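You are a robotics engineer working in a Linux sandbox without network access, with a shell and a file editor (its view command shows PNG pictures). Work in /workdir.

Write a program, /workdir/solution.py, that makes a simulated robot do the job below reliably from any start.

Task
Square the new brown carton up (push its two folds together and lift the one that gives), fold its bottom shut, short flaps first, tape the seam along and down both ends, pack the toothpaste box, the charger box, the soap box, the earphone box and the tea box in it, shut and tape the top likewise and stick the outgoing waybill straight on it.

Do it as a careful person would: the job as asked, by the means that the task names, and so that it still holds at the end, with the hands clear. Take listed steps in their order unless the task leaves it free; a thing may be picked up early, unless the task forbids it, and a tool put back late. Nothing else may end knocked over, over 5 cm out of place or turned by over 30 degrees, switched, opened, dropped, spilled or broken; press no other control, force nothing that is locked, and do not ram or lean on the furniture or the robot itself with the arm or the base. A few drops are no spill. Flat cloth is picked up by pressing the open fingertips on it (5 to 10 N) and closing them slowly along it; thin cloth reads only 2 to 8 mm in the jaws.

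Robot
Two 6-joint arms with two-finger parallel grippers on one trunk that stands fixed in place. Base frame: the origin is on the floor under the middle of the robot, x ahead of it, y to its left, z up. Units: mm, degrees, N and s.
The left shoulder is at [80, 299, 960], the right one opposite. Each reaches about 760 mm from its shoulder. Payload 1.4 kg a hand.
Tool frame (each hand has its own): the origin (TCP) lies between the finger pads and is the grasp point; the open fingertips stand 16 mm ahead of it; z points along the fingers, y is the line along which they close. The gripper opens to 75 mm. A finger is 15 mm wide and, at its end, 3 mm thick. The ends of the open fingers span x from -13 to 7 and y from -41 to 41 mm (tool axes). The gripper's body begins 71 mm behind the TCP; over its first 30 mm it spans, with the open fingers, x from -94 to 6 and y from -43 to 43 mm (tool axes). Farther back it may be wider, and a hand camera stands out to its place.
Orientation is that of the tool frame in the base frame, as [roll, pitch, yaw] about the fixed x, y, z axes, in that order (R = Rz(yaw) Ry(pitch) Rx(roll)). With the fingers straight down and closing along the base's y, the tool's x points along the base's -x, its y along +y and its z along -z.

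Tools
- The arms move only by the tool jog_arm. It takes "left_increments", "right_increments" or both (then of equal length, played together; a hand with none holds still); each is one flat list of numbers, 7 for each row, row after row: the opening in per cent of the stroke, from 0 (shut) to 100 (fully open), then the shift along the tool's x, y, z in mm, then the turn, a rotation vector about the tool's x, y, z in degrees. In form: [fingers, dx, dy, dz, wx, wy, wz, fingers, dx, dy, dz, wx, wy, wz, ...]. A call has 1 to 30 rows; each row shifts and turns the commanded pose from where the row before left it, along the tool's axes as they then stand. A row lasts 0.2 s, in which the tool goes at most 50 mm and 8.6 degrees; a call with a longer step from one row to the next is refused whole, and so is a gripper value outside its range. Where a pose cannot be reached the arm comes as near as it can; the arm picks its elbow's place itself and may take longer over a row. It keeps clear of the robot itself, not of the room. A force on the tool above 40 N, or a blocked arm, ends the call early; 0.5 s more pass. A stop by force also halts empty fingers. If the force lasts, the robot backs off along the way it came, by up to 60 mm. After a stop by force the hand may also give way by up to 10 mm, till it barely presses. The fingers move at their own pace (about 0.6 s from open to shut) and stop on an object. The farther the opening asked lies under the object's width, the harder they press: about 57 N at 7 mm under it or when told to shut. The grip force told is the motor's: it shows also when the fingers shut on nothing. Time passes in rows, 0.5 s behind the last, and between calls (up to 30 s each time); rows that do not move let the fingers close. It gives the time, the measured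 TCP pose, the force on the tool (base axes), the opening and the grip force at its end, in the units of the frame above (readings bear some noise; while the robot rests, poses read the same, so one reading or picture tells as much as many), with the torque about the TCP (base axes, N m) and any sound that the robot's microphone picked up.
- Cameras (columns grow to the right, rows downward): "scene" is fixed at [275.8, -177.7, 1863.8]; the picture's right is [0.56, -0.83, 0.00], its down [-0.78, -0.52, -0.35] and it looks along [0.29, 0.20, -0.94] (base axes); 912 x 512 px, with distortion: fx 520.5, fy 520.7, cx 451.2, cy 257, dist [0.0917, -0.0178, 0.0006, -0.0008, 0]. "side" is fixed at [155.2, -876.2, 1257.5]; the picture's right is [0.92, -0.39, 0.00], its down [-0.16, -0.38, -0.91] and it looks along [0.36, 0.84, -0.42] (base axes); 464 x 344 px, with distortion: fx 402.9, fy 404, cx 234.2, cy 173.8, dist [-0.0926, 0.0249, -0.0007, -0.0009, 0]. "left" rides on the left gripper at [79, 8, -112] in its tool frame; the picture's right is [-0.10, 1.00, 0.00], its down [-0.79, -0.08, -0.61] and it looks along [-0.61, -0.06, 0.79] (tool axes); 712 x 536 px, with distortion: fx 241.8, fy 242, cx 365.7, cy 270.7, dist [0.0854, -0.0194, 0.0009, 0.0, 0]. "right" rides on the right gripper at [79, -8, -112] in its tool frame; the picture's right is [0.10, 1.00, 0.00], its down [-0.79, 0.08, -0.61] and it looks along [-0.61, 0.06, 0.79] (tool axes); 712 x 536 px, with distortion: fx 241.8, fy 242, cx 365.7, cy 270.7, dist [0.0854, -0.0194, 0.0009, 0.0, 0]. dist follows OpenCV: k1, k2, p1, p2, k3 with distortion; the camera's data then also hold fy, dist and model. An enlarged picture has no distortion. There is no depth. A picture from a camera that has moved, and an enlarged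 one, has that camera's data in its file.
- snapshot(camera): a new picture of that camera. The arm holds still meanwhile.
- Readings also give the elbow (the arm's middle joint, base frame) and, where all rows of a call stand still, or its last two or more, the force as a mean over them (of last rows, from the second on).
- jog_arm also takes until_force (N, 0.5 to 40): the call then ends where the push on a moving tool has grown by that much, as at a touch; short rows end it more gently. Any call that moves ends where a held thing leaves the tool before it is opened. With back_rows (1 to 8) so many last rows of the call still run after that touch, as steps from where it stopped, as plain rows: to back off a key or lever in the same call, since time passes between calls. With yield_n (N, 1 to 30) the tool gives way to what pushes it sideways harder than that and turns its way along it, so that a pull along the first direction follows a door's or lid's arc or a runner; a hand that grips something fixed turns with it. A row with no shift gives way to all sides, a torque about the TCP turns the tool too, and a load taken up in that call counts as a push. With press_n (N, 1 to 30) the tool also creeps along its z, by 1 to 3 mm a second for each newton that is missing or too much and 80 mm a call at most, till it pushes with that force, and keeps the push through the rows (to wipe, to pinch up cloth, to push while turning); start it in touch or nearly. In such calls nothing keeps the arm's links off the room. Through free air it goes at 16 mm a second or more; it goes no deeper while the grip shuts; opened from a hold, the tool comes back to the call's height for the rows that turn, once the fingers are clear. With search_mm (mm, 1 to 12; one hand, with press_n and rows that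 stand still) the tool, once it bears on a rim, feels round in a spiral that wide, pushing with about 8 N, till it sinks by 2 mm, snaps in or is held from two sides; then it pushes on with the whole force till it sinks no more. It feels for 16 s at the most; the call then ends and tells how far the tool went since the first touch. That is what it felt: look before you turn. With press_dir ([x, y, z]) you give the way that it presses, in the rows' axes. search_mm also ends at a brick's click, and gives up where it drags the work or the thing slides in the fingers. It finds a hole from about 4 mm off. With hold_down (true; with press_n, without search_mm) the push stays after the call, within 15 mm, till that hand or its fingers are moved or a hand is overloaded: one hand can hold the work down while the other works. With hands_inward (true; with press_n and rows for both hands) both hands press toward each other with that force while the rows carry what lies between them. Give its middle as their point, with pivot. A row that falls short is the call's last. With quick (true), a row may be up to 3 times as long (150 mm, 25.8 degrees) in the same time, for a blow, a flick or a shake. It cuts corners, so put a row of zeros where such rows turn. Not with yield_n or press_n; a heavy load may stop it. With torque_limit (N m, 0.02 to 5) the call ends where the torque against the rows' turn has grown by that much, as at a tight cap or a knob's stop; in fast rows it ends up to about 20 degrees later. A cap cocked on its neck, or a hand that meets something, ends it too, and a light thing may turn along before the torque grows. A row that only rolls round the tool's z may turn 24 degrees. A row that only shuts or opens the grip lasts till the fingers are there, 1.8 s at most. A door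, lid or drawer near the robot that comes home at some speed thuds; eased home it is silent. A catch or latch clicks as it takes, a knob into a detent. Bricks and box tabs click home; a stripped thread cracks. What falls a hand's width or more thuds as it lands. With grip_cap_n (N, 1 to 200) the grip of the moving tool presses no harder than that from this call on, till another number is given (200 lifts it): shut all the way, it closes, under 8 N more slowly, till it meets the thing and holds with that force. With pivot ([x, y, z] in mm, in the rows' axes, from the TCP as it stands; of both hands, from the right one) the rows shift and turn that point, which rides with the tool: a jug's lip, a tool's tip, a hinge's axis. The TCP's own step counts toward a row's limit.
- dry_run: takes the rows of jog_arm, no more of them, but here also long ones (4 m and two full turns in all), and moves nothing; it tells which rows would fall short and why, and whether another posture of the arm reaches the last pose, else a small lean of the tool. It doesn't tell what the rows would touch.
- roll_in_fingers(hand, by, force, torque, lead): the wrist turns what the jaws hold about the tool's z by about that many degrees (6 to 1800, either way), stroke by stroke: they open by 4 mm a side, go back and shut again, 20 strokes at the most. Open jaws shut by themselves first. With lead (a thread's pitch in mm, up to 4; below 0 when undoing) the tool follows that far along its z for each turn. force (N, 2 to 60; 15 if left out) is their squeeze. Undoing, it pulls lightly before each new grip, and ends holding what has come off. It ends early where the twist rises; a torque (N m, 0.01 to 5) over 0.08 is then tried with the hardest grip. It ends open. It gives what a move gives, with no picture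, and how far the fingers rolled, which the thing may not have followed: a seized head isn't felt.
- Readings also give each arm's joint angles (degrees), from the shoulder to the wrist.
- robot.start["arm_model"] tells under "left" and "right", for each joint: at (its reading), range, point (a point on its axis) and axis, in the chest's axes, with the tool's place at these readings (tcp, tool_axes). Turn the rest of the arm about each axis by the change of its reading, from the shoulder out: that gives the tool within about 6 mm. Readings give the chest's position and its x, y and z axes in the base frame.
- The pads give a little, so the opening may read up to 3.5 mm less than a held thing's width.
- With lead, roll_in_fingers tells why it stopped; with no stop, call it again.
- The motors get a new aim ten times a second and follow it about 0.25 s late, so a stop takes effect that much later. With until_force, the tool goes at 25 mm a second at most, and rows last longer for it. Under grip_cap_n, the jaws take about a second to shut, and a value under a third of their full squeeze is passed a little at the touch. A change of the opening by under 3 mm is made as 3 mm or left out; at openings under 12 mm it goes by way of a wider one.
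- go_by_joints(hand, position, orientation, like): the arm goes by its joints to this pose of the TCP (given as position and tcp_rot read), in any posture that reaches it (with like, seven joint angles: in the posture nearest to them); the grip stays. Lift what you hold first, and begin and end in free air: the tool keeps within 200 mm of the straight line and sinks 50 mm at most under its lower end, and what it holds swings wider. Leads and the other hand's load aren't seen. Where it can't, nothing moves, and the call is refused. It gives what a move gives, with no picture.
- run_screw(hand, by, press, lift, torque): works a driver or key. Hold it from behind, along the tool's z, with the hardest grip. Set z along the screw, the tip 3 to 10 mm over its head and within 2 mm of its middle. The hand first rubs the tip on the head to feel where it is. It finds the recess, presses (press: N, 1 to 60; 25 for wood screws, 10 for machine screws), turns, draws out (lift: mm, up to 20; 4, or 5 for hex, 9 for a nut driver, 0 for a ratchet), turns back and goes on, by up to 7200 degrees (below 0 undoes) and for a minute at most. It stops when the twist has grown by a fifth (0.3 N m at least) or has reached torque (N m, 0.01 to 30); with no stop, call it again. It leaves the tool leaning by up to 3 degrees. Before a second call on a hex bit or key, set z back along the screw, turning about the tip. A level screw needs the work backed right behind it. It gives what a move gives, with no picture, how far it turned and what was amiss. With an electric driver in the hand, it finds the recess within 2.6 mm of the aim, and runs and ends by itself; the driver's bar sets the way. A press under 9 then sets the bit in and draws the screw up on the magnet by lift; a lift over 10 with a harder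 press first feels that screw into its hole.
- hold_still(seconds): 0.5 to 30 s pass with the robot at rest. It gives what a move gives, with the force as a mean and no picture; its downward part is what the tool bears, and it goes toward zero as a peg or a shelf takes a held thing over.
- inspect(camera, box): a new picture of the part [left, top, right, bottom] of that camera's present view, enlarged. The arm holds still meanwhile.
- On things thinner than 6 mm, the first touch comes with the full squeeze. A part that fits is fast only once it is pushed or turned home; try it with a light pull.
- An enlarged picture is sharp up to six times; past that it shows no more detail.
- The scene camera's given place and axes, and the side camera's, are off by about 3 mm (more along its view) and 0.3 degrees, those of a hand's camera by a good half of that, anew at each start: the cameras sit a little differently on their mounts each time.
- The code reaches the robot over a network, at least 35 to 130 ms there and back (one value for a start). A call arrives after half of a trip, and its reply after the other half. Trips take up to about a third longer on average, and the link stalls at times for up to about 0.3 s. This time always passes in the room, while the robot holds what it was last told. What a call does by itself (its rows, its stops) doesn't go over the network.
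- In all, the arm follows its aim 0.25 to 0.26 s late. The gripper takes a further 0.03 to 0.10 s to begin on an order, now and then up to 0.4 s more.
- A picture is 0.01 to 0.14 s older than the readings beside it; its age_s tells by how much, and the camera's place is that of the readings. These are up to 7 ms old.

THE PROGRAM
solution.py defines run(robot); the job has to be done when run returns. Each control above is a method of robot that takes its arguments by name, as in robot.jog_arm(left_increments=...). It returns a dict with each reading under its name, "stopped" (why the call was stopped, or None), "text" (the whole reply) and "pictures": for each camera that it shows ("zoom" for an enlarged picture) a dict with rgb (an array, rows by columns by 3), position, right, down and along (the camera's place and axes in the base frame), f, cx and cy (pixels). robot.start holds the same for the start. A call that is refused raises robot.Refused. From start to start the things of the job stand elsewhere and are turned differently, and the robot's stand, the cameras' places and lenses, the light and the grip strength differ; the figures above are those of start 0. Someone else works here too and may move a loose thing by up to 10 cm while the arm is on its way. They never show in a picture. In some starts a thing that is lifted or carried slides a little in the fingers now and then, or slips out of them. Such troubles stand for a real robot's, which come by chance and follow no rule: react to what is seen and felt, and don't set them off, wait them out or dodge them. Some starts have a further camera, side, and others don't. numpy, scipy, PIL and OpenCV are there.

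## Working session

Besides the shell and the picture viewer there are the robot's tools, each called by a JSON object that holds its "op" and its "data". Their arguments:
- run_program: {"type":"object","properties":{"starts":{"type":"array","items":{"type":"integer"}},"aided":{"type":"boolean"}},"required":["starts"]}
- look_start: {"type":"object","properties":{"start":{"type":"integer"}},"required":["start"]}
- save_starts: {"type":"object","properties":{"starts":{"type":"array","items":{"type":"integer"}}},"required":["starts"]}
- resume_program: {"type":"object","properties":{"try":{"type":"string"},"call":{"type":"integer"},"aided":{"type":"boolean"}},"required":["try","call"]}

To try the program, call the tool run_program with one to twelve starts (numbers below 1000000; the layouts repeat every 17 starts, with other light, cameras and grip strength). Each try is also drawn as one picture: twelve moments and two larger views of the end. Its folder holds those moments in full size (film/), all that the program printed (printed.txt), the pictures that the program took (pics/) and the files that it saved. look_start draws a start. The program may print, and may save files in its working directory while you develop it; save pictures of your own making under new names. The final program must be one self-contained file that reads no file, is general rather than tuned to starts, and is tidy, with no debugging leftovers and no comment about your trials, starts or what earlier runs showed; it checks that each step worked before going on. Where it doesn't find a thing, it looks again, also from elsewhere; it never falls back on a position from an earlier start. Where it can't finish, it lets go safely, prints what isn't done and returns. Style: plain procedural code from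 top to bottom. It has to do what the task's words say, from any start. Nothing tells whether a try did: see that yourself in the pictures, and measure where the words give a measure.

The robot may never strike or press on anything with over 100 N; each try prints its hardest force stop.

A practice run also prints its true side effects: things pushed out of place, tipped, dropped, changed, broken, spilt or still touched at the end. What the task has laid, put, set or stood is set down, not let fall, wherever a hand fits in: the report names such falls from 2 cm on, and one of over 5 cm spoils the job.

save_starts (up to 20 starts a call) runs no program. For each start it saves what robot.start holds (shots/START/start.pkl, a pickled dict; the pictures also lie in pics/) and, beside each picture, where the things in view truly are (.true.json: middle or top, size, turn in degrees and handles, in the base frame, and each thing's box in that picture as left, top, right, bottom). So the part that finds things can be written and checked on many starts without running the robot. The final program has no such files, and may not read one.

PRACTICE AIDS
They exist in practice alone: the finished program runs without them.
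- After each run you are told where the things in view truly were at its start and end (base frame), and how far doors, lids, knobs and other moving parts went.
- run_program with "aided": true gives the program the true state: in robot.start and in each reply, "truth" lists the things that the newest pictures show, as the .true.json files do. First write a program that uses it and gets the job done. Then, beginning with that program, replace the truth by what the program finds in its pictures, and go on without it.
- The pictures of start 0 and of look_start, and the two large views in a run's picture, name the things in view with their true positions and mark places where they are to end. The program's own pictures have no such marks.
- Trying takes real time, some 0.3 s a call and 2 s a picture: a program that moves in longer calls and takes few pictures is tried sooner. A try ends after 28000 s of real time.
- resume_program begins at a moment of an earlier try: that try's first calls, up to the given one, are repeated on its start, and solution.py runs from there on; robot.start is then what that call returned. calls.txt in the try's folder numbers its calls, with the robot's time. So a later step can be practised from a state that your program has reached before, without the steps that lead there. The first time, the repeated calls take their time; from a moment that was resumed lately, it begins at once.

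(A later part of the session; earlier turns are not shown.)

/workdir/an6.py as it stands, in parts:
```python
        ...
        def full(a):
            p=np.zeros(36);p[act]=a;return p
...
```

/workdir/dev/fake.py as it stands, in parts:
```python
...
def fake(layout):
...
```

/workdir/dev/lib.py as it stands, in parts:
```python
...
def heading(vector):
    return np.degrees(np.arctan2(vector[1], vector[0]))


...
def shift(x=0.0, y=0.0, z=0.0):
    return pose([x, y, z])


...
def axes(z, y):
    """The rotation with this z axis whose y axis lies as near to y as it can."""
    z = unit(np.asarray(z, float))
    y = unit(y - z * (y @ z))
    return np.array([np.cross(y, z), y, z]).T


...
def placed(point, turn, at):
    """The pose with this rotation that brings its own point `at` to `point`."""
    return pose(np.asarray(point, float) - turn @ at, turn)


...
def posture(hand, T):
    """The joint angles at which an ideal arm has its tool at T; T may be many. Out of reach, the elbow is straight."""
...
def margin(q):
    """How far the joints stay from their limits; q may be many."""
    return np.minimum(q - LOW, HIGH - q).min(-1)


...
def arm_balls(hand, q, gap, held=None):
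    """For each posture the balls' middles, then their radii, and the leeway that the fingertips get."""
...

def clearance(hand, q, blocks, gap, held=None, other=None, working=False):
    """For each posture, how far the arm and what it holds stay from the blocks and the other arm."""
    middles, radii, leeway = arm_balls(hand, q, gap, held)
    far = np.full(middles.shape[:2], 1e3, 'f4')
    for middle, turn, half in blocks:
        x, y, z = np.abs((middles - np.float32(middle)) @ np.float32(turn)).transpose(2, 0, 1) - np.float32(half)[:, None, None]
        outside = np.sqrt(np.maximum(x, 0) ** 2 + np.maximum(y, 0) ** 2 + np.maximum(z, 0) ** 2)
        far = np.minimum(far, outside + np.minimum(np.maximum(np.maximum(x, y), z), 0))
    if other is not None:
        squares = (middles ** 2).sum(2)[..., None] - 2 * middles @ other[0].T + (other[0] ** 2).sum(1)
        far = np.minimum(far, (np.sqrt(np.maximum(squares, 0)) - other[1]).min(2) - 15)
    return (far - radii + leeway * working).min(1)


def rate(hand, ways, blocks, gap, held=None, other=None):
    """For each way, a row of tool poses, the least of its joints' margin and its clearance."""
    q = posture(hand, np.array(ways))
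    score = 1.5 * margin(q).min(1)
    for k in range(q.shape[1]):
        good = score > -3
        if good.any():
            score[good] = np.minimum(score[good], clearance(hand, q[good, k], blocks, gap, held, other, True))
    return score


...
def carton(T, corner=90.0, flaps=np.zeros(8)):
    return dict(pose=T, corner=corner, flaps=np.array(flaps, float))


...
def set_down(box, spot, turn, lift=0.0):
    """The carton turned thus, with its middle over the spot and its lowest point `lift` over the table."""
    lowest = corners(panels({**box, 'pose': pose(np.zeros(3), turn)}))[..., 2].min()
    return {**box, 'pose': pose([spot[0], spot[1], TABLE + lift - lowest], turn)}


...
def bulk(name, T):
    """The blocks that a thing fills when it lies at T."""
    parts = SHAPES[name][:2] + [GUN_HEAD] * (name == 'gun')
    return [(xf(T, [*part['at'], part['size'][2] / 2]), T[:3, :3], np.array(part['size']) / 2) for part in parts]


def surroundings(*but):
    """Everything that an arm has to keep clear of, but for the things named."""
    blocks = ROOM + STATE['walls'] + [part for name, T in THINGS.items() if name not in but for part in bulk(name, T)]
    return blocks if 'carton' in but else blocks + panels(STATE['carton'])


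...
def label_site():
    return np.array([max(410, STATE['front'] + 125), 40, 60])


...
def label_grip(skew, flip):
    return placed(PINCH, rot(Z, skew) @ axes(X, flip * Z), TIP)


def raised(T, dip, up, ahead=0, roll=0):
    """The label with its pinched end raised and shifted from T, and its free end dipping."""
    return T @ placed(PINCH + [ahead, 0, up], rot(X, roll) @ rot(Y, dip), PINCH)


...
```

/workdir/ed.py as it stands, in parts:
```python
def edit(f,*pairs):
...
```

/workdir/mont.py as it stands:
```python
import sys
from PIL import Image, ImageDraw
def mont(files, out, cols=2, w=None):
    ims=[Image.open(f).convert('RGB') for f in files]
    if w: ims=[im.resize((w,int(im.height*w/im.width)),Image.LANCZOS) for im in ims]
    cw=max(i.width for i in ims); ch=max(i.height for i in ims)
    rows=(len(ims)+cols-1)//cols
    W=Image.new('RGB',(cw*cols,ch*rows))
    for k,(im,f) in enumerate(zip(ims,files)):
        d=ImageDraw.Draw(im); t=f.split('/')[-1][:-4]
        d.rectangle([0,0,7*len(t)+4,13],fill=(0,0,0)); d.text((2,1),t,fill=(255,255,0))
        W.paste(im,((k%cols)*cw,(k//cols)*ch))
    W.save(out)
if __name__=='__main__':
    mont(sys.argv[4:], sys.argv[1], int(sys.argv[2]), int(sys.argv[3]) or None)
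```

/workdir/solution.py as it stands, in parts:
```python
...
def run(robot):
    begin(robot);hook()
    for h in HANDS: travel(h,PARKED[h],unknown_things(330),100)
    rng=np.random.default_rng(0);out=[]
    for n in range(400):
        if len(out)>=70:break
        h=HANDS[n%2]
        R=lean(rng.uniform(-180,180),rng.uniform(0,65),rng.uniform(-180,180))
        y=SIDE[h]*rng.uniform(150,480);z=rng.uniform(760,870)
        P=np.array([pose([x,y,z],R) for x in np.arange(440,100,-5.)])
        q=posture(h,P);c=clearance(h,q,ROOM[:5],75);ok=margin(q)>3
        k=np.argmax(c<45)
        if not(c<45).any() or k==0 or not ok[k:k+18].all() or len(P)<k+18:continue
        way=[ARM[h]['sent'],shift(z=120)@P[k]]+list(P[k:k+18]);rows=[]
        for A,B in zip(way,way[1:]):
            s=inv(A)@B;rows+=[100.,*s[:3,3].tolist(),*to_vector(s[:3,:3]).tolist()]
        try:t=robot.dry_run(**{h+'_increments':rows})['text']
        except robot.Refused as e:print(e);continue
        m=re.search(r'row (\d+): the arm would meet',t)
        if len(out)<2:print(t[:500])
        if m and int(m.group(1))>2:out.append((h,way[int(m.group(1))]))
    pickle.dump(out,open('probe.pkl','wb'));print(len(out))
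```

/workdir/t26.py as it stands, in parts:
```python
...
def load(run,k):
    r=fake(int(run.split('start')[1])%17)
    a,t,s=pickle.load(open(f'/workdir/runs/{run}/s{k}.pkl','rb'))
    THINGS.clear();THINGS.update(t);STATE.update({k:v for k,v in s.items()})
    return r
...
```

{"op": "run_program", "data": {"starts": [59,60], "aided": true}}

```text
start 59: the program ran to its end; ended at 7 s after 24 calls; force stops 0; side effects: none; picture: runs/120_start59/film.png
truly, at the start (base frame, mm): new brown carton middle [366.0, 127.0, 752.0], turned -100.0 degrees; toothpaste box middle [290.0, 407.0, 767.0], turned 110.0 degrees; new brown carton inside top [322.0, 135.0, 829.0], turned -100.0 degrees; charger box middle [393.0, 397.0, 767.0], turned -82.0 degrees; soap box middle [471.0, 513.0, 765.0], turned 105.0 degrees; earphone box middle [586.0, 466.0, 764.0], turned 48.0 degrees; tea box middle [513.0, 292.0, 770.0], turned 4.0 degrees; outgoing waybill middle [274.0, -367.0, 825.0], turned -85.0 degrees; new brown carton back bottom flap middle [252.0, -5.0, 761.0], turned to 0.0 degrees (shut 90.0, open 0.0); new brown carton back wall middle [339.0, -20.0, 761.0], turned to 178.0 degrees (shut 90.0, open 0.0); new brown carton right bottom flap middle [249.0, -40.0, 754.0], turned to -0.0 degrees (shut 90.0, open 0.0); new brown carton right wall middle [333.0, -55.0, 754.0], turned to 2.0 degrees (shut 90.0, open 0.0); new brown carton front bottom flap middle [278.0, 143.0, 752.0], turned to -0.0 degrees (shut 90.0, open 0.0); new brown carton back top flap middle [426.0, -36.0, 761.0], turned to 0.0 degrees (shut 90.0, open 0.0); new brown carton right top flap middle [416.0, -70.0, 754.0], turned to -0.0 degrees (shut 90.0,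 open 0.0); new brown carton left bottom flap middle [288.0, 177.0, 758.0], turned to 0.0 degrees (shut 90.0, open 0.0)
truly, at the end (base frame, mm): new brown carton middle [366.0, 127.0, 752.0], turned -100.0 degrees; toothpaste box middle [290.0, 407.0, 767.0], turned 110.0 degrees; new brown carton inside top [322.0, 135.0, 829.0], turned -100.0 degrees; charger box middle [393.0, 397.0, 767.0], turned -82.0 degrees; soap box middle [471.0, 513.0, 765.0], turned 105.0 degrees; earphone box middle [586.0, 466.0, 764.0], turned 48.0 degrees; tea box middle [513.0, 292.0, 770.0], turned 4.0 degrees; outgoing waybill middle [274.0, -367.0, 825.0], turned -85.0 degrees; label feeder middle [310.0, -363.0, 787.0], turned -85.0 degrees; new brown carton left bottom flap middle [288.0, 177.0, 758.0], turned to 0.0 degrees (shut 90.0, open 0.0); new brown carton front bottom flap middle [278.0, 143.0, 752.0], turned to -0.0 degrees (shut 90.0, open 0.0); new brown carton left wall middle [372.0, 162.0, 758.0], turned to 2.0 degrees (shut 90.0, open 0.0); door lever middle [39.0, 622.0, 1021.0], turned to -0.0 degrees (shut 0.0, open 40.0); blue tape gun middle [443.0, -220.0, 779.0], turned -2.0 degrees; new brown carton right bottom flap middle [249.0, -40.0, 754.0], turned to -0.0 degrees (shut 90.0, open 0.0); new brown carton right wall middle [333.0, -55.0, 754.0], turned to 2.0 degrees (shut 90.0, open 0.0)
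truly, parts that move: new brown carton back bottom flap turns from 90 (shut) to 0 (open) degrees: 0 at the start, 0 to 0 on the way, 0 at the end; new brown carton back wall turns from 90 (shut) to 0 (open) degrees: 178 at the start, 178 to 178 on the way, 178 at the end; new brown carton right bottom flap turns from 90 (shut) to 0 (open) degrees: -0 at the start, -0 to -0 on the way, -0 at the end; new brown carton right wall turns from 90 (shut) to 0 (open) degrees: 2 at the start, 2 to 2 on the way, 2 at the end; new brown carton front bottom flap turns from 90 (shut) to 0 (open) degrees: -0 at the start, -0 to -0 on the way, -0 at the end; new brown carton back top flap turns from 90 (shut) to 0 (open) degrees: 0 at the start, 0 to 0 on the way, 0 at the end; new brown carton right top flap turns from 90 (shut) to 0 (open) degrees: -0 at the start, -0 to -0 on the way, -0 at the end; new brown carton left bottom flap turns from 90 (shut) to 0 (open) degrees: 0 at the start, 0 to 0 on the way, 0 at the end
left hand would fall short: row 1, 2 (row 1: joint 4 at its end (1 is at the shoulder); short by 46.0 mm and 6.0 degrees; another posture of the arm reaches the last pose)
left hand would fall short: row 1, 2 (row 1: joint 4 at its end (1 is at the shoulder); short by 112.0 mm and 32.0 degrees; another posture of the arm reaches the last pose)
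every row is in reach
right hand would fall short: row 11, 12, 13, 14, 15, 16, 17, 18, 19 (row 11: the arm would meet the robot's body; short by 4.0 mm and 0.0 degrees; no clear posture reaches the last pose from here)
left hand would fall short: row 17, 18, 19 (row 17: the arm would meet the robot's body; short by 4.0 mm and 0.0 degrees; no clear posture reaches the last pose from here; it does with the tool turned by [-19.0, 22.0, 9.0] degrees about the base axes)
3

start 60: the program ran to its end; ended at 6 s after 24 calls; force stops 0; side effects: none; picture: runs/120_start60/film.png
truly, at the start (base frame, mm): new brown carton middle [302.0, 110.0, 752.0], turned -77.0 degrees; toothpaste box middle [207.0, 385.0, 767.0], turned 70.0 degrees; new brown carton inside top [259.0, 100.0, 828.0], turned -77.0 degrees; charger box middle [523.0, 171.0, 767.0], turned -101.0 degrees; soap box middle [308.0, 459.0, 765.0], turned -104.0 degrees; earphone box middle [311.0, 332.0, 764.0], turned 179.0 degrees; tea box middle [420.0, 348.0, 770.0], turned 105.0 degrees; outgoing waybill middle [217.0, -445.0, 825.0], turned -86.0 degrees; new brown carton back wall middle [335.0, -36.0, 761.0], turned to 178.0 degrees (shut 90.0, open 0.0); new brown carton back bottom flap middle [249.0, -56.0, 761.0], turned to 0.0 degrees (shut 90.0, open 0.0); new brown carton front bottom flap middle [216.0, 90.0, 752.0], turned to 0.0 degrees (shut 90.0, open 0.0); new brown carton left wall middle [295.0, 144.0, 758.0], turned to 2.0 degrees (shut 90.0, open 0.0); new brown carton left bottom flap middle [212.0, 126.0, 758.0], turned to 0.0 degrees (shut 90.0, open 0.0); new brown carton right wall middle [343.0, -71.0, 754.0], turned to 2.0 degrees (shut 90.0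, open 0.0); new brown carton right bottom flap middle [260.0, -89.0, 754.0], turned to -0.0 degrees (shut 90.0, open 0.0); new brown carton back top flap middle [422.0, -17.0, 761.0], turned to 0.0 degrees (shut 90.0, open 0.0)
truly, at the end (base frame, mm): new brown carton middle [302.0, 110.0, 752.0], turned -77.0 degrees; toothpaste box middle [207.0, 385.0, 767.0], turned 70.0 degrees; new brown carton inside top [259.0, 100.0, 828.0], turned -77.0 degrees; charger box middle [523.0, 171.0, 767.0], turned -101.0 degrees; soap box middle [308.0, 459.0, 765.0], turned -104.0 degrees; earphone box middle [311.0, 332.0, 764.0], turned 179.0 degrees; tea box middle [420.0, 348.0, 770.0], turned 105.0 degrees; outgoing waybill middle [217.0, -445.0, 825.0], turned -86.0 degrees; label feeder middle [253.0, -442.0, 787.0], turned -86.0 degrees; blue tape gun middle [340.0, -265.0, 779.0], turned 1.0 degrees; new brown carton left bottom flap middle [212.0, 126.0, 758.0], turned to 0.0 degrees (shut 90.0, open 0.0); new brown carton left wall middle [295.0, 144.0, 758.0], turned to 2.0 degrees (shut 90.0, open 0.0); new brown carton front bottom flap middle [216.0, 90.0, 752.0], turned to 0.0 degrees (shut 90.0, open 0.0); new brown carton left top flap middle [377.0, 163.0, 758.0], turned to 0.0 degrees (shut 90.0, open 0.0); new brown carton right bottom flap middle [260.0, -89.0, 754.0], turned to -0.0 degrees (shut 90.0, open 0.0); door lever middle [-11.0, 572.0, 1021.0], turned to -0.0 degrees (shut 0.0, open 40.0)
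truly, parts that move: new brown carton back wall turns from 90 (shut) to 0 (open) degrees: 178 at the start, 178 to 178 on the way, 178 at the end; new brown carton back bottom flap turns from 90 (shut) to 0 (open) degrees: 0 at the start, 0 to 0 on the way, 0 at the end; new brown carton front bottom flap turns from 90 (shut) to 0 (open) degrees: 0 at the start, 0 to 0 on the way, 0 at the end; new brown carton left wall turns from 90 (shut) to 0 (open) degrees: 2 at the start, 2 to 2 on the way, 2 at the end; new brown carton left bottom flap turns from 90 (shut) to 0 (open) degrees: 0 at the start, 0 to 0 on the way, 0 at the end; new brown carton right wall turns from 90 (shut) to 0 (open) degrees: 2 at the start, 2 to 2 on the way, 2 at the end; new brown carton right bottom flap turns from 90 (shut) to 0 (open) degrees: -0 at the start, -0 to -0 on the way, -0 at the end; new brown carton back top flap turns from 90 (shut) to 0 (open) degrees: 0 at the start, 0 to 0 on the way, 0 at the end
left hand would fall short: row 1, 2 (row 1: joint 4 at its end (1 is at the shoulder); short by 46.0 mm and 6.0 degrees; another posture of the arm reaches the last pose)
left hand would fall short: row 1, 2 (row 1: joint 4 at its end (1 is at the shoulder); short by 112.0 mm and 32.0 degrees; another posture of the arm reaches the last pose)
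every row is in reach
right hand would fall short: row 11, 12, 13, 14, 15, 16, 17, 18, 19 (row 11: the arm would meet the robot's body; short by 4.0 mm and 0.0 degrees; no clear posture reaches the last pose from here)
left hand would fall short: row 17, 18, 19 (row 17: the arm would meet the robot's body; short by 5.0 mm and 0.0 degrees; no clear posture reaches the last pose from here; it does with the tool turned by [-19.0, 22.0, 9.0] degrees about the base axes)
3
```

```bash
cd /workdir && sed -i 's/range(400)/range(20000)/; s/len(out)>=70/len(out)>=90/; s/if len(out)<2:print(t\[:500\])/pass/' solution.py
```

```text
(no output)
```

{"op": "run_program", "data": {"starts": [60], "aided": true}}

```text
start 60: the program ran to its end; ended at 77 s after 984 calls; force stops 0; side effects: none; picture: runs/121_start60/film.png
truly, at the start (base frame, mm): new brown carton middle [302.0, 110.0, 752.0], turned -77.0 degrees; toothpaste box middle [207.0, 385.0, 767.0], turned 70.0 degrees; new brown carton inside top [259.0, 100.0, 828.0], turned -77.0 degrees; charger box middle [523.0, 171.0, 767.0], turned -101.0 degrees; soap box middle [308.0, 459.0, 765.0], turned -104.0 degrees; earphone box middle [311.0, 332.0, 764.0], turned 179.0 degrees; tea box middle [420.0, 348.0, 770.0], turned 105.0 degrees; outgoing waybill middle [217.0, -445.0, 825.0], turned -86.0 degrees; new brown carton back wall middle [335.0, -36.0, 761.0], turned to 178.0 degrees (shut 90.0, open 0.0); new brown carton back bottom flap middle [249.0, -56.0, 761.0], turned to 0.0 degrees (shut 90.0, open 0.0); new brown carton front bottom flap middle [216.0, 90.0, 752.0], turned to 0.0 degrees (shut 90.0, open 0.0); new brown carton left wall middle [295.0, 144.0, 758.0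], turned to 2.0 degrees (shut 90.0, open 0.0); new brown carton left bottom flap middle [212.0, 126.0, 758.0], turned to 0.0 degrees (shut 90.0, open 0.0); new brown carton right wall middle [343.0, -71.0, 754.0], turned to 2.0 degrees (shut 90.0, open 0.0); new brown carton right bottom flap middle [260.0, -89.0, 754.0], turned to -0.0 degrees (shut 90.0, open 0.0); new brown carton back top flap middle [422.0, -17.0, 761.0], turned to 0.0 degrees (shut 90.0, open 0.0)
truly, at the end (base frame, mm): new brown carton middle [302.0, 110.0, 752.0], turned -77.0 degrees; toothpaste box middle [207.0, 385.0, 767.0], turned 70.0 degrees; new brown carton inside top [259.0, 100.0, 828.0], turned -77.0 degrees; charger box middle [523.0, 171.0, 767.0], turned -101.0 degrees; soap box middle [308.0, 459.0, 765.0], turned -104.0 degrees; earphone box middle [311.0, 332.0, 764.0], turned 179.0 degrees; tea box middle [420.0, 348.0, 770.0], turned 105.0 degrees; outgoing waybill middle [217.0, -445.0, 825.0], turned -86.0 degrees; label feeder middle [253.0, -442.0, 787.0], turned -86.0 degrees; blue tape gun middle [340.0, -265.0, 779.0], turned 1.0 degrees; new brown carton left bottom flap middle [212.0, 126.0, 758.0], turned to 0.0 degrees (shut 90.0, open 0.0); new brown carton left wall middle [295.0, 144.0, 758.0], turned to 2.0 degrees (shut 90.0, open 0.0); new brown carton front bottom flap middle [216.0, 90.0, 752.0], turned to 0.0 degrees (shut 90.0, open 0.0); new brown carton left top flap middle [377.0, 163.0, 758.0], turned to 0.0 degrees (shut 90.0, open 0.0); new brown carton right bottom flap middle [260.0, -89.0, 754.0], turned to -0.0 degrees (shut 90.0, open 0.0); door lever middle [-11.0, 572.0, 1021.0], turned to -0.0 degrees (shut 0.0, open 40.0)
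truly, parts that move: new brown carton back wall turns from 90 (shut) to 0 (open) degrees: 178 at the start, 178 to 178 on the way, 178 at the end; new brown carton back bottom flap turns from 90 (shut) to 0 (open) degrees: 0 at the start, 0 to 0 on the way, 0 at the end; new brown carton front bottom flap turns from 90 (shut) to 0 (open) degrees: 0 at the start, 0 to 0 on the way, 0 at the end; new brown carton left wall turns from 90 (shut) to 0 (open) degrees: 2 at the start, 2 to 2 on the way, 2 at the end; new brown carton left bottom flap turns from 90 (shut) to 0 (open) degrees: 0 at the start, 0 to 0 on the way, 0 at the end; new brown carton right wall turns from 90 (shut) to 0 (open) degrees: 2 at the start, 2 to 2 on the way, 2 at the end; new brown carton right bottom flap turns from 90 (shut) to 0 (open) degrees: -0 at the start, -0 to -0 on the way, -0 at the end; new brown carton back top flap turns from 90 (shut) to 0 (open) degrees: 0 at the start, 0 to 0 on the way, 0 at the end
81
```

```bash
cd /workdir && cat > t31.py <<'EOF'
import sys; sys.path.insert(0,'/workdir/dev')
from fake import *
r=fake(9)
out=pickle.load(open('runs/121_start60/probe.pkl','rb'))
rows=[]
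for h,T in out:
    m,rad,lee=arm_balls(h,posture(h,T),75);m=m[0]
    # distance to the platform x<=146,z<=838
    d=np.hypot(np.maximum(m[:,0]-146,0),np.maximum(m[:,2]-838,0))-rad
    k=np.argmin(d)
    rows.append((round(float(clearance(h,posture(h,T),ROOM[:5],75)[0])),round(float(clearance(h,posture(h,T),ROOM[:5],75,working=True)[0])),round(float(d[k])),h[0],m[k].round().astype(int).tolist(),xf(inv(T),m[k]).round().astype(int).tolist()))
for x in sorted(rows)[::-1][:25]:print(*x)
print(len(rows),np.percentile([x[0] for x in rows],[0,10,50,90,100]),np.percentile([x[2] for x in rows],[0,10,50,90,100]))
EOF
python t31.py
```

```text
15 15 40 l [187, 224, 869] [-62, -47, -60]
14 14 38 l [183, 175, 870] [-62, -47, -60]
13 13 39 l [173, 202, 877] [-87, -36, -78]
12 12 42 r [184, -425, 866] [2, -41, -14]
10 10 35 l [171, 179, 875] [-87, -36, -78]
10 10 33 l [176, 191, 871] [-62, -47, -60]
9 9 35 r [169, -386, 878] [-62, -47, -60]
7 7 32 l [181, 159, 864] [-62, -47, -60]
6 6 30 r [172, -426, 870] [-4, 47, -60]
5 7 29 r [175, -219, 866] [-4, 47, -60]
4 11 30 l [171, 383, 866] [0, 43, -28]
4 6 28 r [174, -272, 858] [0, -43, -28]
4 5 29 r [171, -306, 867] [-2, -45, -44]
4 4 28 l [174, 229, 863] [-2, 45, -44]
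3 10 26 l [168, 401, 862] [-37, 43, -28]
3 7 26 r [168, -249, 863] [-37, 43, -28]
3 3 26 l [174, 232, 862] [-4, -47, -60]
3 3 24 l [168, 433, 862] [-87, 36, -78]
3 3 23 l [168, 472, 863] [-62, 47, -60]
2 9 28 l [172, 167, 862] [-37, -43, -28]
2 9 27 r [173, -391, 859] [-37, -43, -28]
1 15 27 r [162, -211, 868] [-37, 43, -28]
1 15 26 l [165, 377, 866] [-37, 43, -28]
1 14 26 r [163, -414, 866] [-37, -43, -28]
1 11 27 r [170, -408, 862] [0, -43, -28]
81 [-29. -16.  -1.   6.  15.] [-4. 10. 26. 39. 63.]
```

```bash
cd /workdir
cat > t32.py <<'EOF'
import sys; sys.path.insert(0,'/workdir/dev')
from fake import *
for L in range(17):
    r=fake(L)
    STATE['carton']=set_down(carton(np.eye(4),90,[90]*8),label_site()[:2],rot(Z,60))
    T = THINGS['feeder'] @ shift(-36, 0, 75)
    options = [(skew, flip, dip, roll) for skew in range(-15, 46, 15) for flip in (1, -1) for dip in range(15, 76, 5) for roll in range(-20, 21, 10)]
    W=np.array([[raised(T, dip, *at, roll) @ label_grip(skew, flip) for at in ((35, -35), (5, -30), (5, 0), (55, 5))] for skew, flip, dip, roll in options])
    tk=rate('right',W,surroundings('feeder'),35)
    c=np.min([clearance('right',posture('right',W[:,k]),ROOM[:2],35) for k in range(4)],0)
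    k=np.argmax(np.minimum(tk+14,c))
    print(L,T[:2,3].round(),round(heading(T[:3,0])),options[k],round(tk[k]),round(c[k]),np.round([clearance('right',posture('right',W[k,j]),ROOM[:2],35)[0] for j in range(4)]))
EOF
python t32.py; grep -l "STEP 21" runs/*/log.txt | xargs grep -H -A3 "STEP 21" | grep pinch | cut -c1-90; grep -A16 "STEP 21" runs/118_start59/log.txt | tail -4 | cut -c1-150
```

```text
0 [ 545. -448.] 21 (-15, 1, 60, -20) 40 175 [182. 178. 175. 180.]
1 [ 537. -392.] -5 (-15, 1, 50, -10) 43 179 [186. 179. 179. 184.]
2 [ 380. -389.] 3 (0, 1, 75, 0) 49 99 [111.  99. 124. 155.]
3 [ 311. -490.] -4 (30, 1, 75, -20) 43 56 [57. 56. 81. 99.]
4 [ 386. -434.] 12 (-15, 1, 75, 0) 49 100 [114. 100. 125. 158.]
5 [ 340. -455.] 0 (15, 1, 75, -20) 49 66 [ 76.  66.  91. 120.]
6 [ 353. -494.] 7 (-15, 1, 75, 0) 49 81 [ 95.  81. 102. 135.]
7 [ 471. -422.] -13 (0, 1, 60, -10) 47 148 [158. 148. 174. 186.]
8 [ 274. -367.] 5 (45, 1, 75, -20) 18 10 [15. 10. 37. 60.]
9 [ 217. -445.] 4 (45, -1, 30, 0) -14 -4 [-1. -3. -4.  8.]
10 [ 457. -440.] -1 (0, 1, 65, -20) 47 148 [156. 148. 175. 186.]
11 [ 359. -446.] 26 (-15, 1, 70, 0) 49 71 [ 93.  71.  90. 130.]
12 [ 390. -505.] 0 (0, 1, 70, -20) 48 99 [113.  99. 125. 155.]
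13 [ 379. -427.] 12 (0, 1, 75, -10) 49 96 [109.  96. 121. 153.]
14 [ 390. -405.] 0 (-15, 1, 75, 10) 49 108 [119. 108. 134. 163.]
15 [ 456. -478.] 5 (-15, 1, 70, -20) 46 148 [156. 148. 175. 186.]
16 [ 490. -405.] 0 (0, 1, 60, -20) 46 166 [176. 166. 183. 186.]
runs/113_start45/log.txt-pinch the label 21 (0, 1, 30, 0)
runs/113_start47/log.txt-pinch the label 22 (0, 1, 25, 0)
runs/113_start48/log.txt-pinch the label 20 (0, 1, 45, 0)
runs/113_start49/log.txt-pinch the label 22 (0, 1, 15, 0)
runs/118_start51/log.txt-pinch the label 22 (0, 1, 15, 0)
runs/118_start54/log.txt-pinch the label 21 (0, 1, 30, 0)
runs/118_start56/log.txt-pinch the label 19 (0, 1, 50, 0)
runs/118_start59/log.txt-pinch the label 7 (-15, 1, 65, 10)
  label [ 6.3  2.   2.7 -9. ] 0.79
  label [-0.9  4.3  2.4 -2.8] 0.84
  label [-0.8  1.   2.8 -0.8] 0.84
press on the label 46 46
```

```bash
cd /workdir && ls runs/121_start60/pics | head; python mont.py view/m.png 2 800 runs/121_start60/pics/000_scene.png runs/121_start60/pics/000_right.png $(ls shots/9/pics/*side.png runs/121_start60/pics/000_side.png 2>/dev/null) runs/121_start60/film/$(ls runs/121_start60/film | tail -1)
```

```text
000_left.json
000_left.png
000_right.json
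000_right.png
000_scene.json
000_scene.png
000_side.json
000_side.png
```

View /workdir/view/m.png

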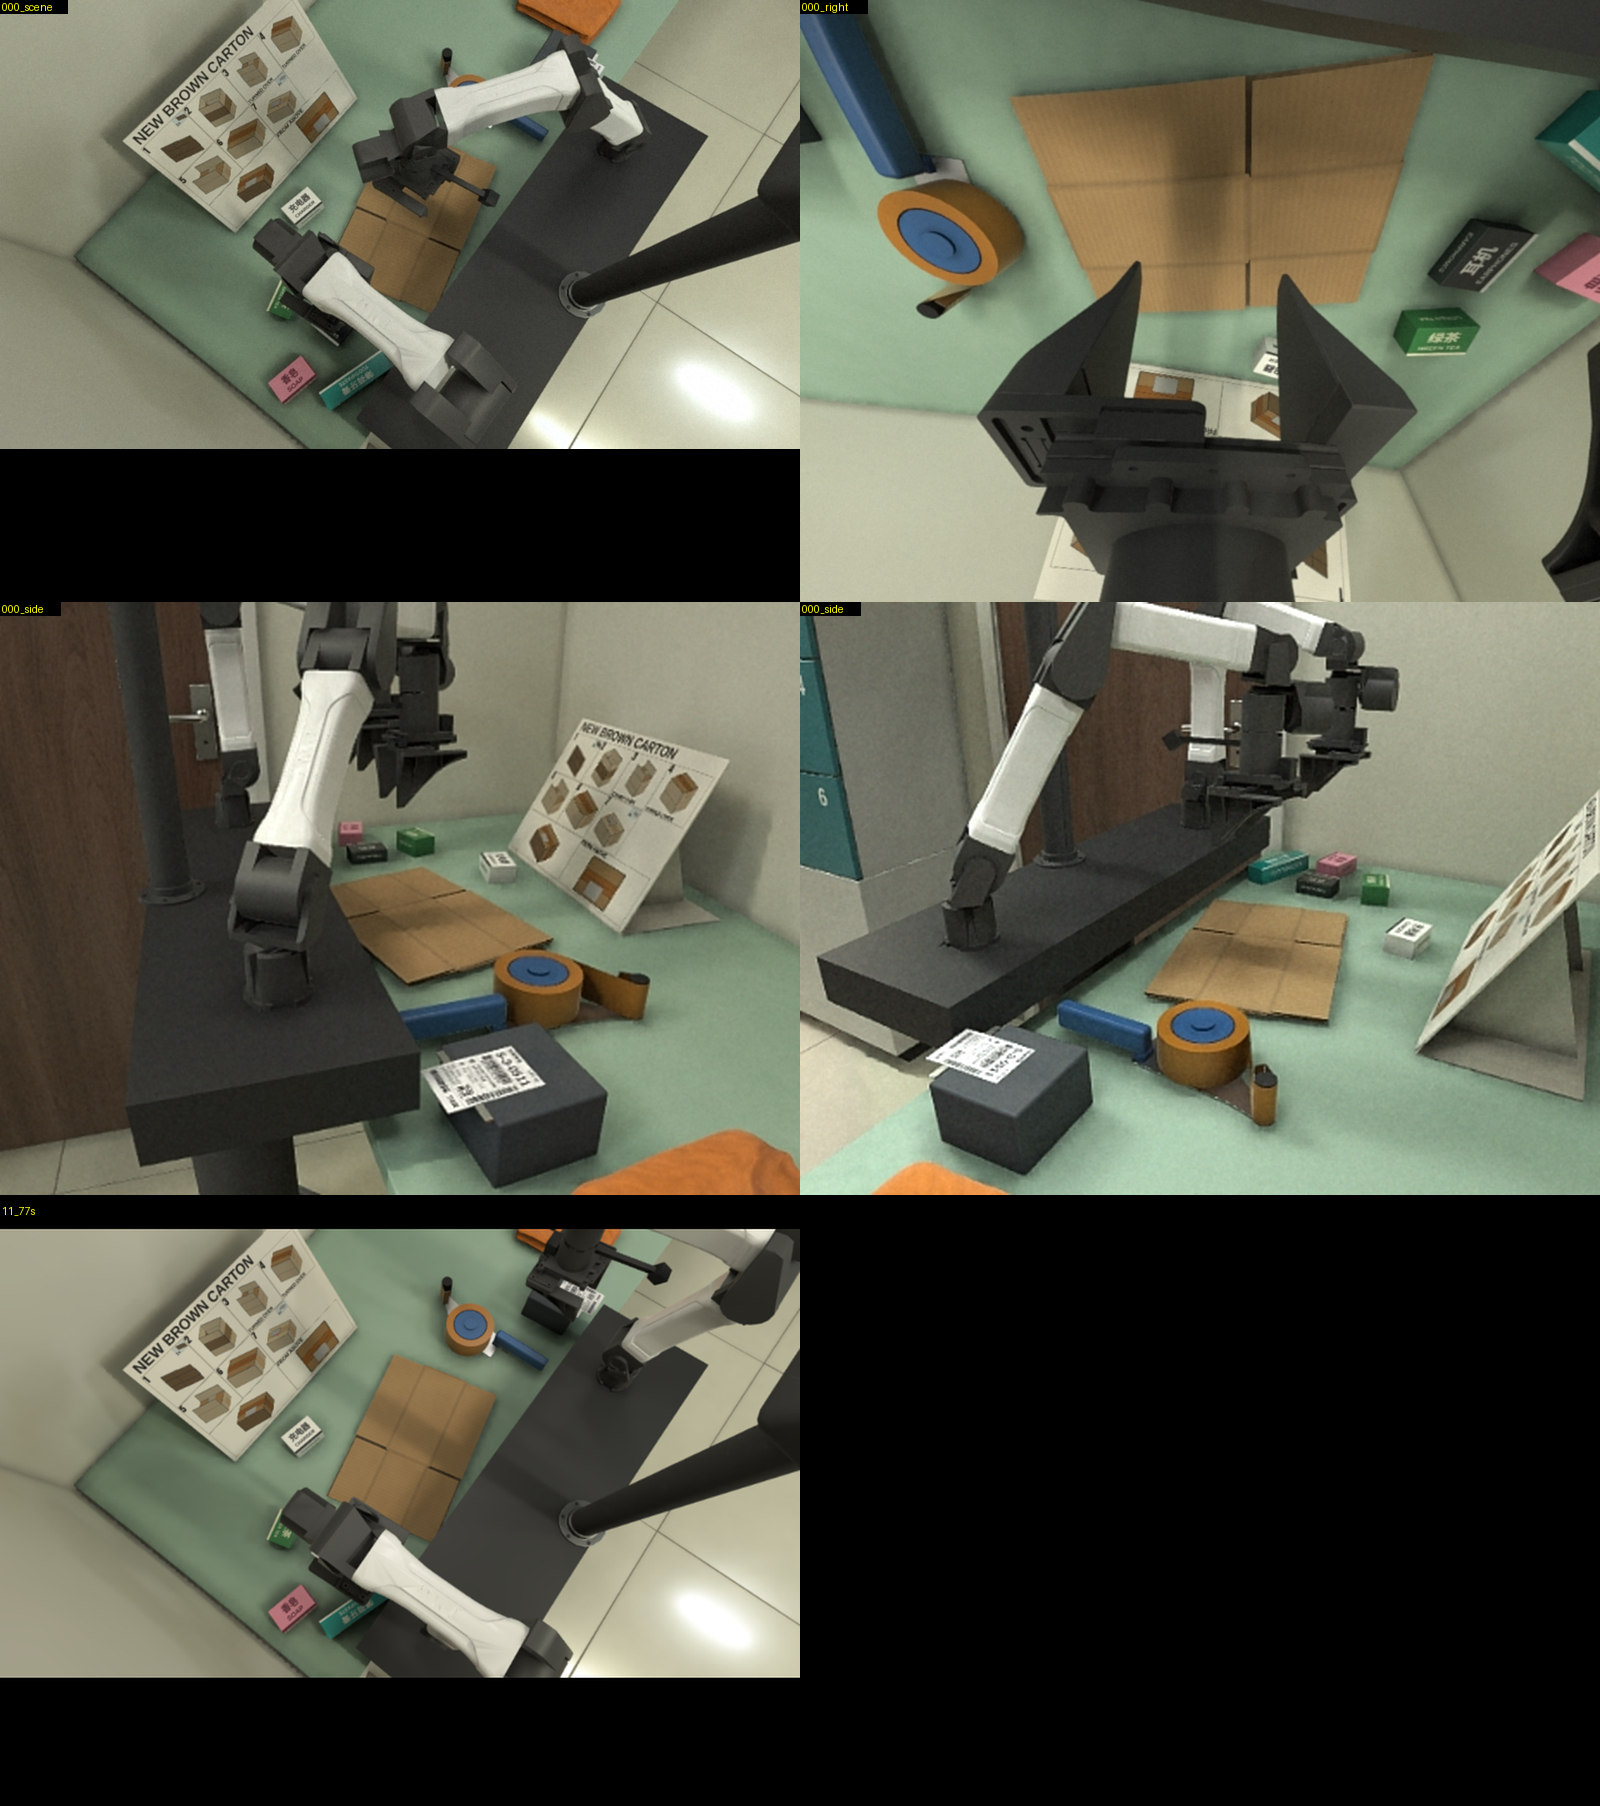

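```bash
cd /workdir && cat > t33.py <<'EOF'
import sys; sys.path.insert(0,'/workdir/dev')
from fake import *
import itertools
r=fake(9)
out=pickle.load(open('runs/121_start60/probe.pkl','rb'))
print('ends',sorted([(round(abs(xf(T,TIP)[1]))) for h,T in out])[-6:])
STATE['carton']=set_down(carton(np.eye(4),90,[90]*8),label_site()[:2],rot(Z,60))
T = THINGS['feeder'] @ shift(-36, 0, 75);print(T[:3,3],THINGS['feeder'][:3,3])
opts=list(itertools.product(range(-90,91,15),(1,-1),range(25,81,5),range(-40,41,10)))
def G(skew,flip,dip,roll,x=-31,y=0):return T@placed([x,y,3],rot(Z,skew)@rot(Y,dip)@rot(X,roll)@axes(X,flip*Z),TIP)
for y in (-18,0,18):
    P=np.array([G(*o,y=y) for o in opts]);q=posture('right',P);m=margin(q);ok=np.flatnonzero(m>3)
    cb=clearance('right',q[ok],ROOM[:5],24);cf=clearance('right',q[ok],bulk('feeder',THINGS['feeder'])[:1],24)
    s=np.minimum(cb,cf+3)
    print(y)
    for k in np.argsort(-s)[:7]:print('  ',opts[ok[k]],round(m[ok[k]]),round(cb[k]),round(cf[k]),'closing z %.2f'%abs(P[ok[k]][2,1]))
EOF
python t33.py
```

```text
ends [457, 459, 460, 461, 461, 462]
[ 217. -445.  825.] [ 252.9 -442.5  750. ]
-18
   (60, 1, 40, 20) 13 16 13 closing z 0.72
   (60, 1, 35, 20) 9 15 14 closing z 0.77
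   (60, 1, 45, 20) 17 16 12 closing z 0.66
   (60, 1, 30, 20) 4 15 14 closing z 0.81
   (45, 1, 50, 10) 28 15 12 closing z 0.63
   (45, 1, 45, 10) 25 15 13 closing z 0.70
   (60, 1, 50, 20) 21 17 12 closing z 0.60
0
   (75, 1, 80, 0) 37 7 10 closing z 0.17
   (90, 1, 70, 20) 31 7 9 closing z 0.32
   (90, 1, 75, 20) 35 7 10 closing z 0.24
   (90, 1, 65, 20) 27 7 7 closing z 0.40
   (75, 1, 75, 0) 37 7 11 closing z 0.26
   (90, 1, 80, 20) 38 7 9 closing z 0.16
   (90, 1, 60, 20) 23 7 6 closing z 0.47
18
   (90, 1, 45, 0) 12 3 0 closing z 0.71
   (90, 1, 50, 0) 16 3 2 closing z 0.64
   (90, 1, 55, 0) 20 3 4 closing z 0.57
   (90, 1, 60, 0) 24 3 6 closing z 0.50
   (75, 1, 80, -10) 33 3 12 closing z 0.17
   (90, 1, 65, 0) 28 3 8 closing z 0.42
   (90, 1, 70, 0) 32 3 9 closing z 0.34
```

```bash
cd /workdir && cat ed.py && python - <<'EOF'
from ed import edit
edit('b_arm',(("def clearance(hand","def rate("),'''def distances(points, blocks):
    far = np.full(points.shape[:2], 1e3, 'f4')
    for middle, turn, half in blocks:
        x, y, z = np.abs((points - np.float32(middle)) @ np.float32(turn)).transpose(2, 0, 1) - np.float32(half)[:, None, None]
        outside = np.sqrt(np.maximum(x, 0) ** 2 + np.maximum(y, 0) ** 2 + np.maximum(z, 0) ** 2)
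        far = np.minimum(far, outside + np.minimum(np.maximum(np.maximum(x, y), z), 0))
    return far


def clearance(hand, q, blocks, gap, held=None, other=None, working=False):
    """For each posture, how far the arm and what it holds stay from the blocks and the other arm.

    At work the fingertips may come nearer, though not to the robot's own platform.
    """
    middles, radii, leeway = arm_balls(hand, q, gap, held)
    far = distances(middles, blocks)
    if other is not None:
        squares = (middles ** 2).sum(2)[..., None] - 2 * middles @ other[0].T + (other[0] ** 2).sum(1)
        far = np.minimum(far, (np.sqrt(np.maximum(squares, 0)) - other[1]).min(2) - 15)
    if working:
        own = distances(middles, PLATFORM) - radii - 12
        return np.minimum(far - radii + leeway, np.maximum(own, own / 8)).min(1)
    return (far - radii).min(1)


''') if False else ("XXXX","XXXX")) if False else None
EOF
grep -n "PLATFORM\|^ROOM" src/*.py
```

```text
def edit(f,*pairs):
    f=f if f.endswith('.py') else f+'.py'
    s=open('/workdir/src/'+f).read()
    for a,b in pairs:
        if isinstance(a,tuple):
            i=s.index(a[0]);j=s.index(a[1],i) if a[1] else len(s);s=s[:i]+b+s[j:]
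        else:
            assert s.count(a)==1,(f,a,s.count(a));s=s.replace(a,b)
    open('/workdir/src/'+f,'w').write(s)
src/c_room.py:24:ROOM = [block([21, 0, 798], 0, [300, 900, 100]), block([6, 0, 813], 0, [300, 900, 100]), block([-50, 0, 1300], 0, [70, 70, 900]),
```

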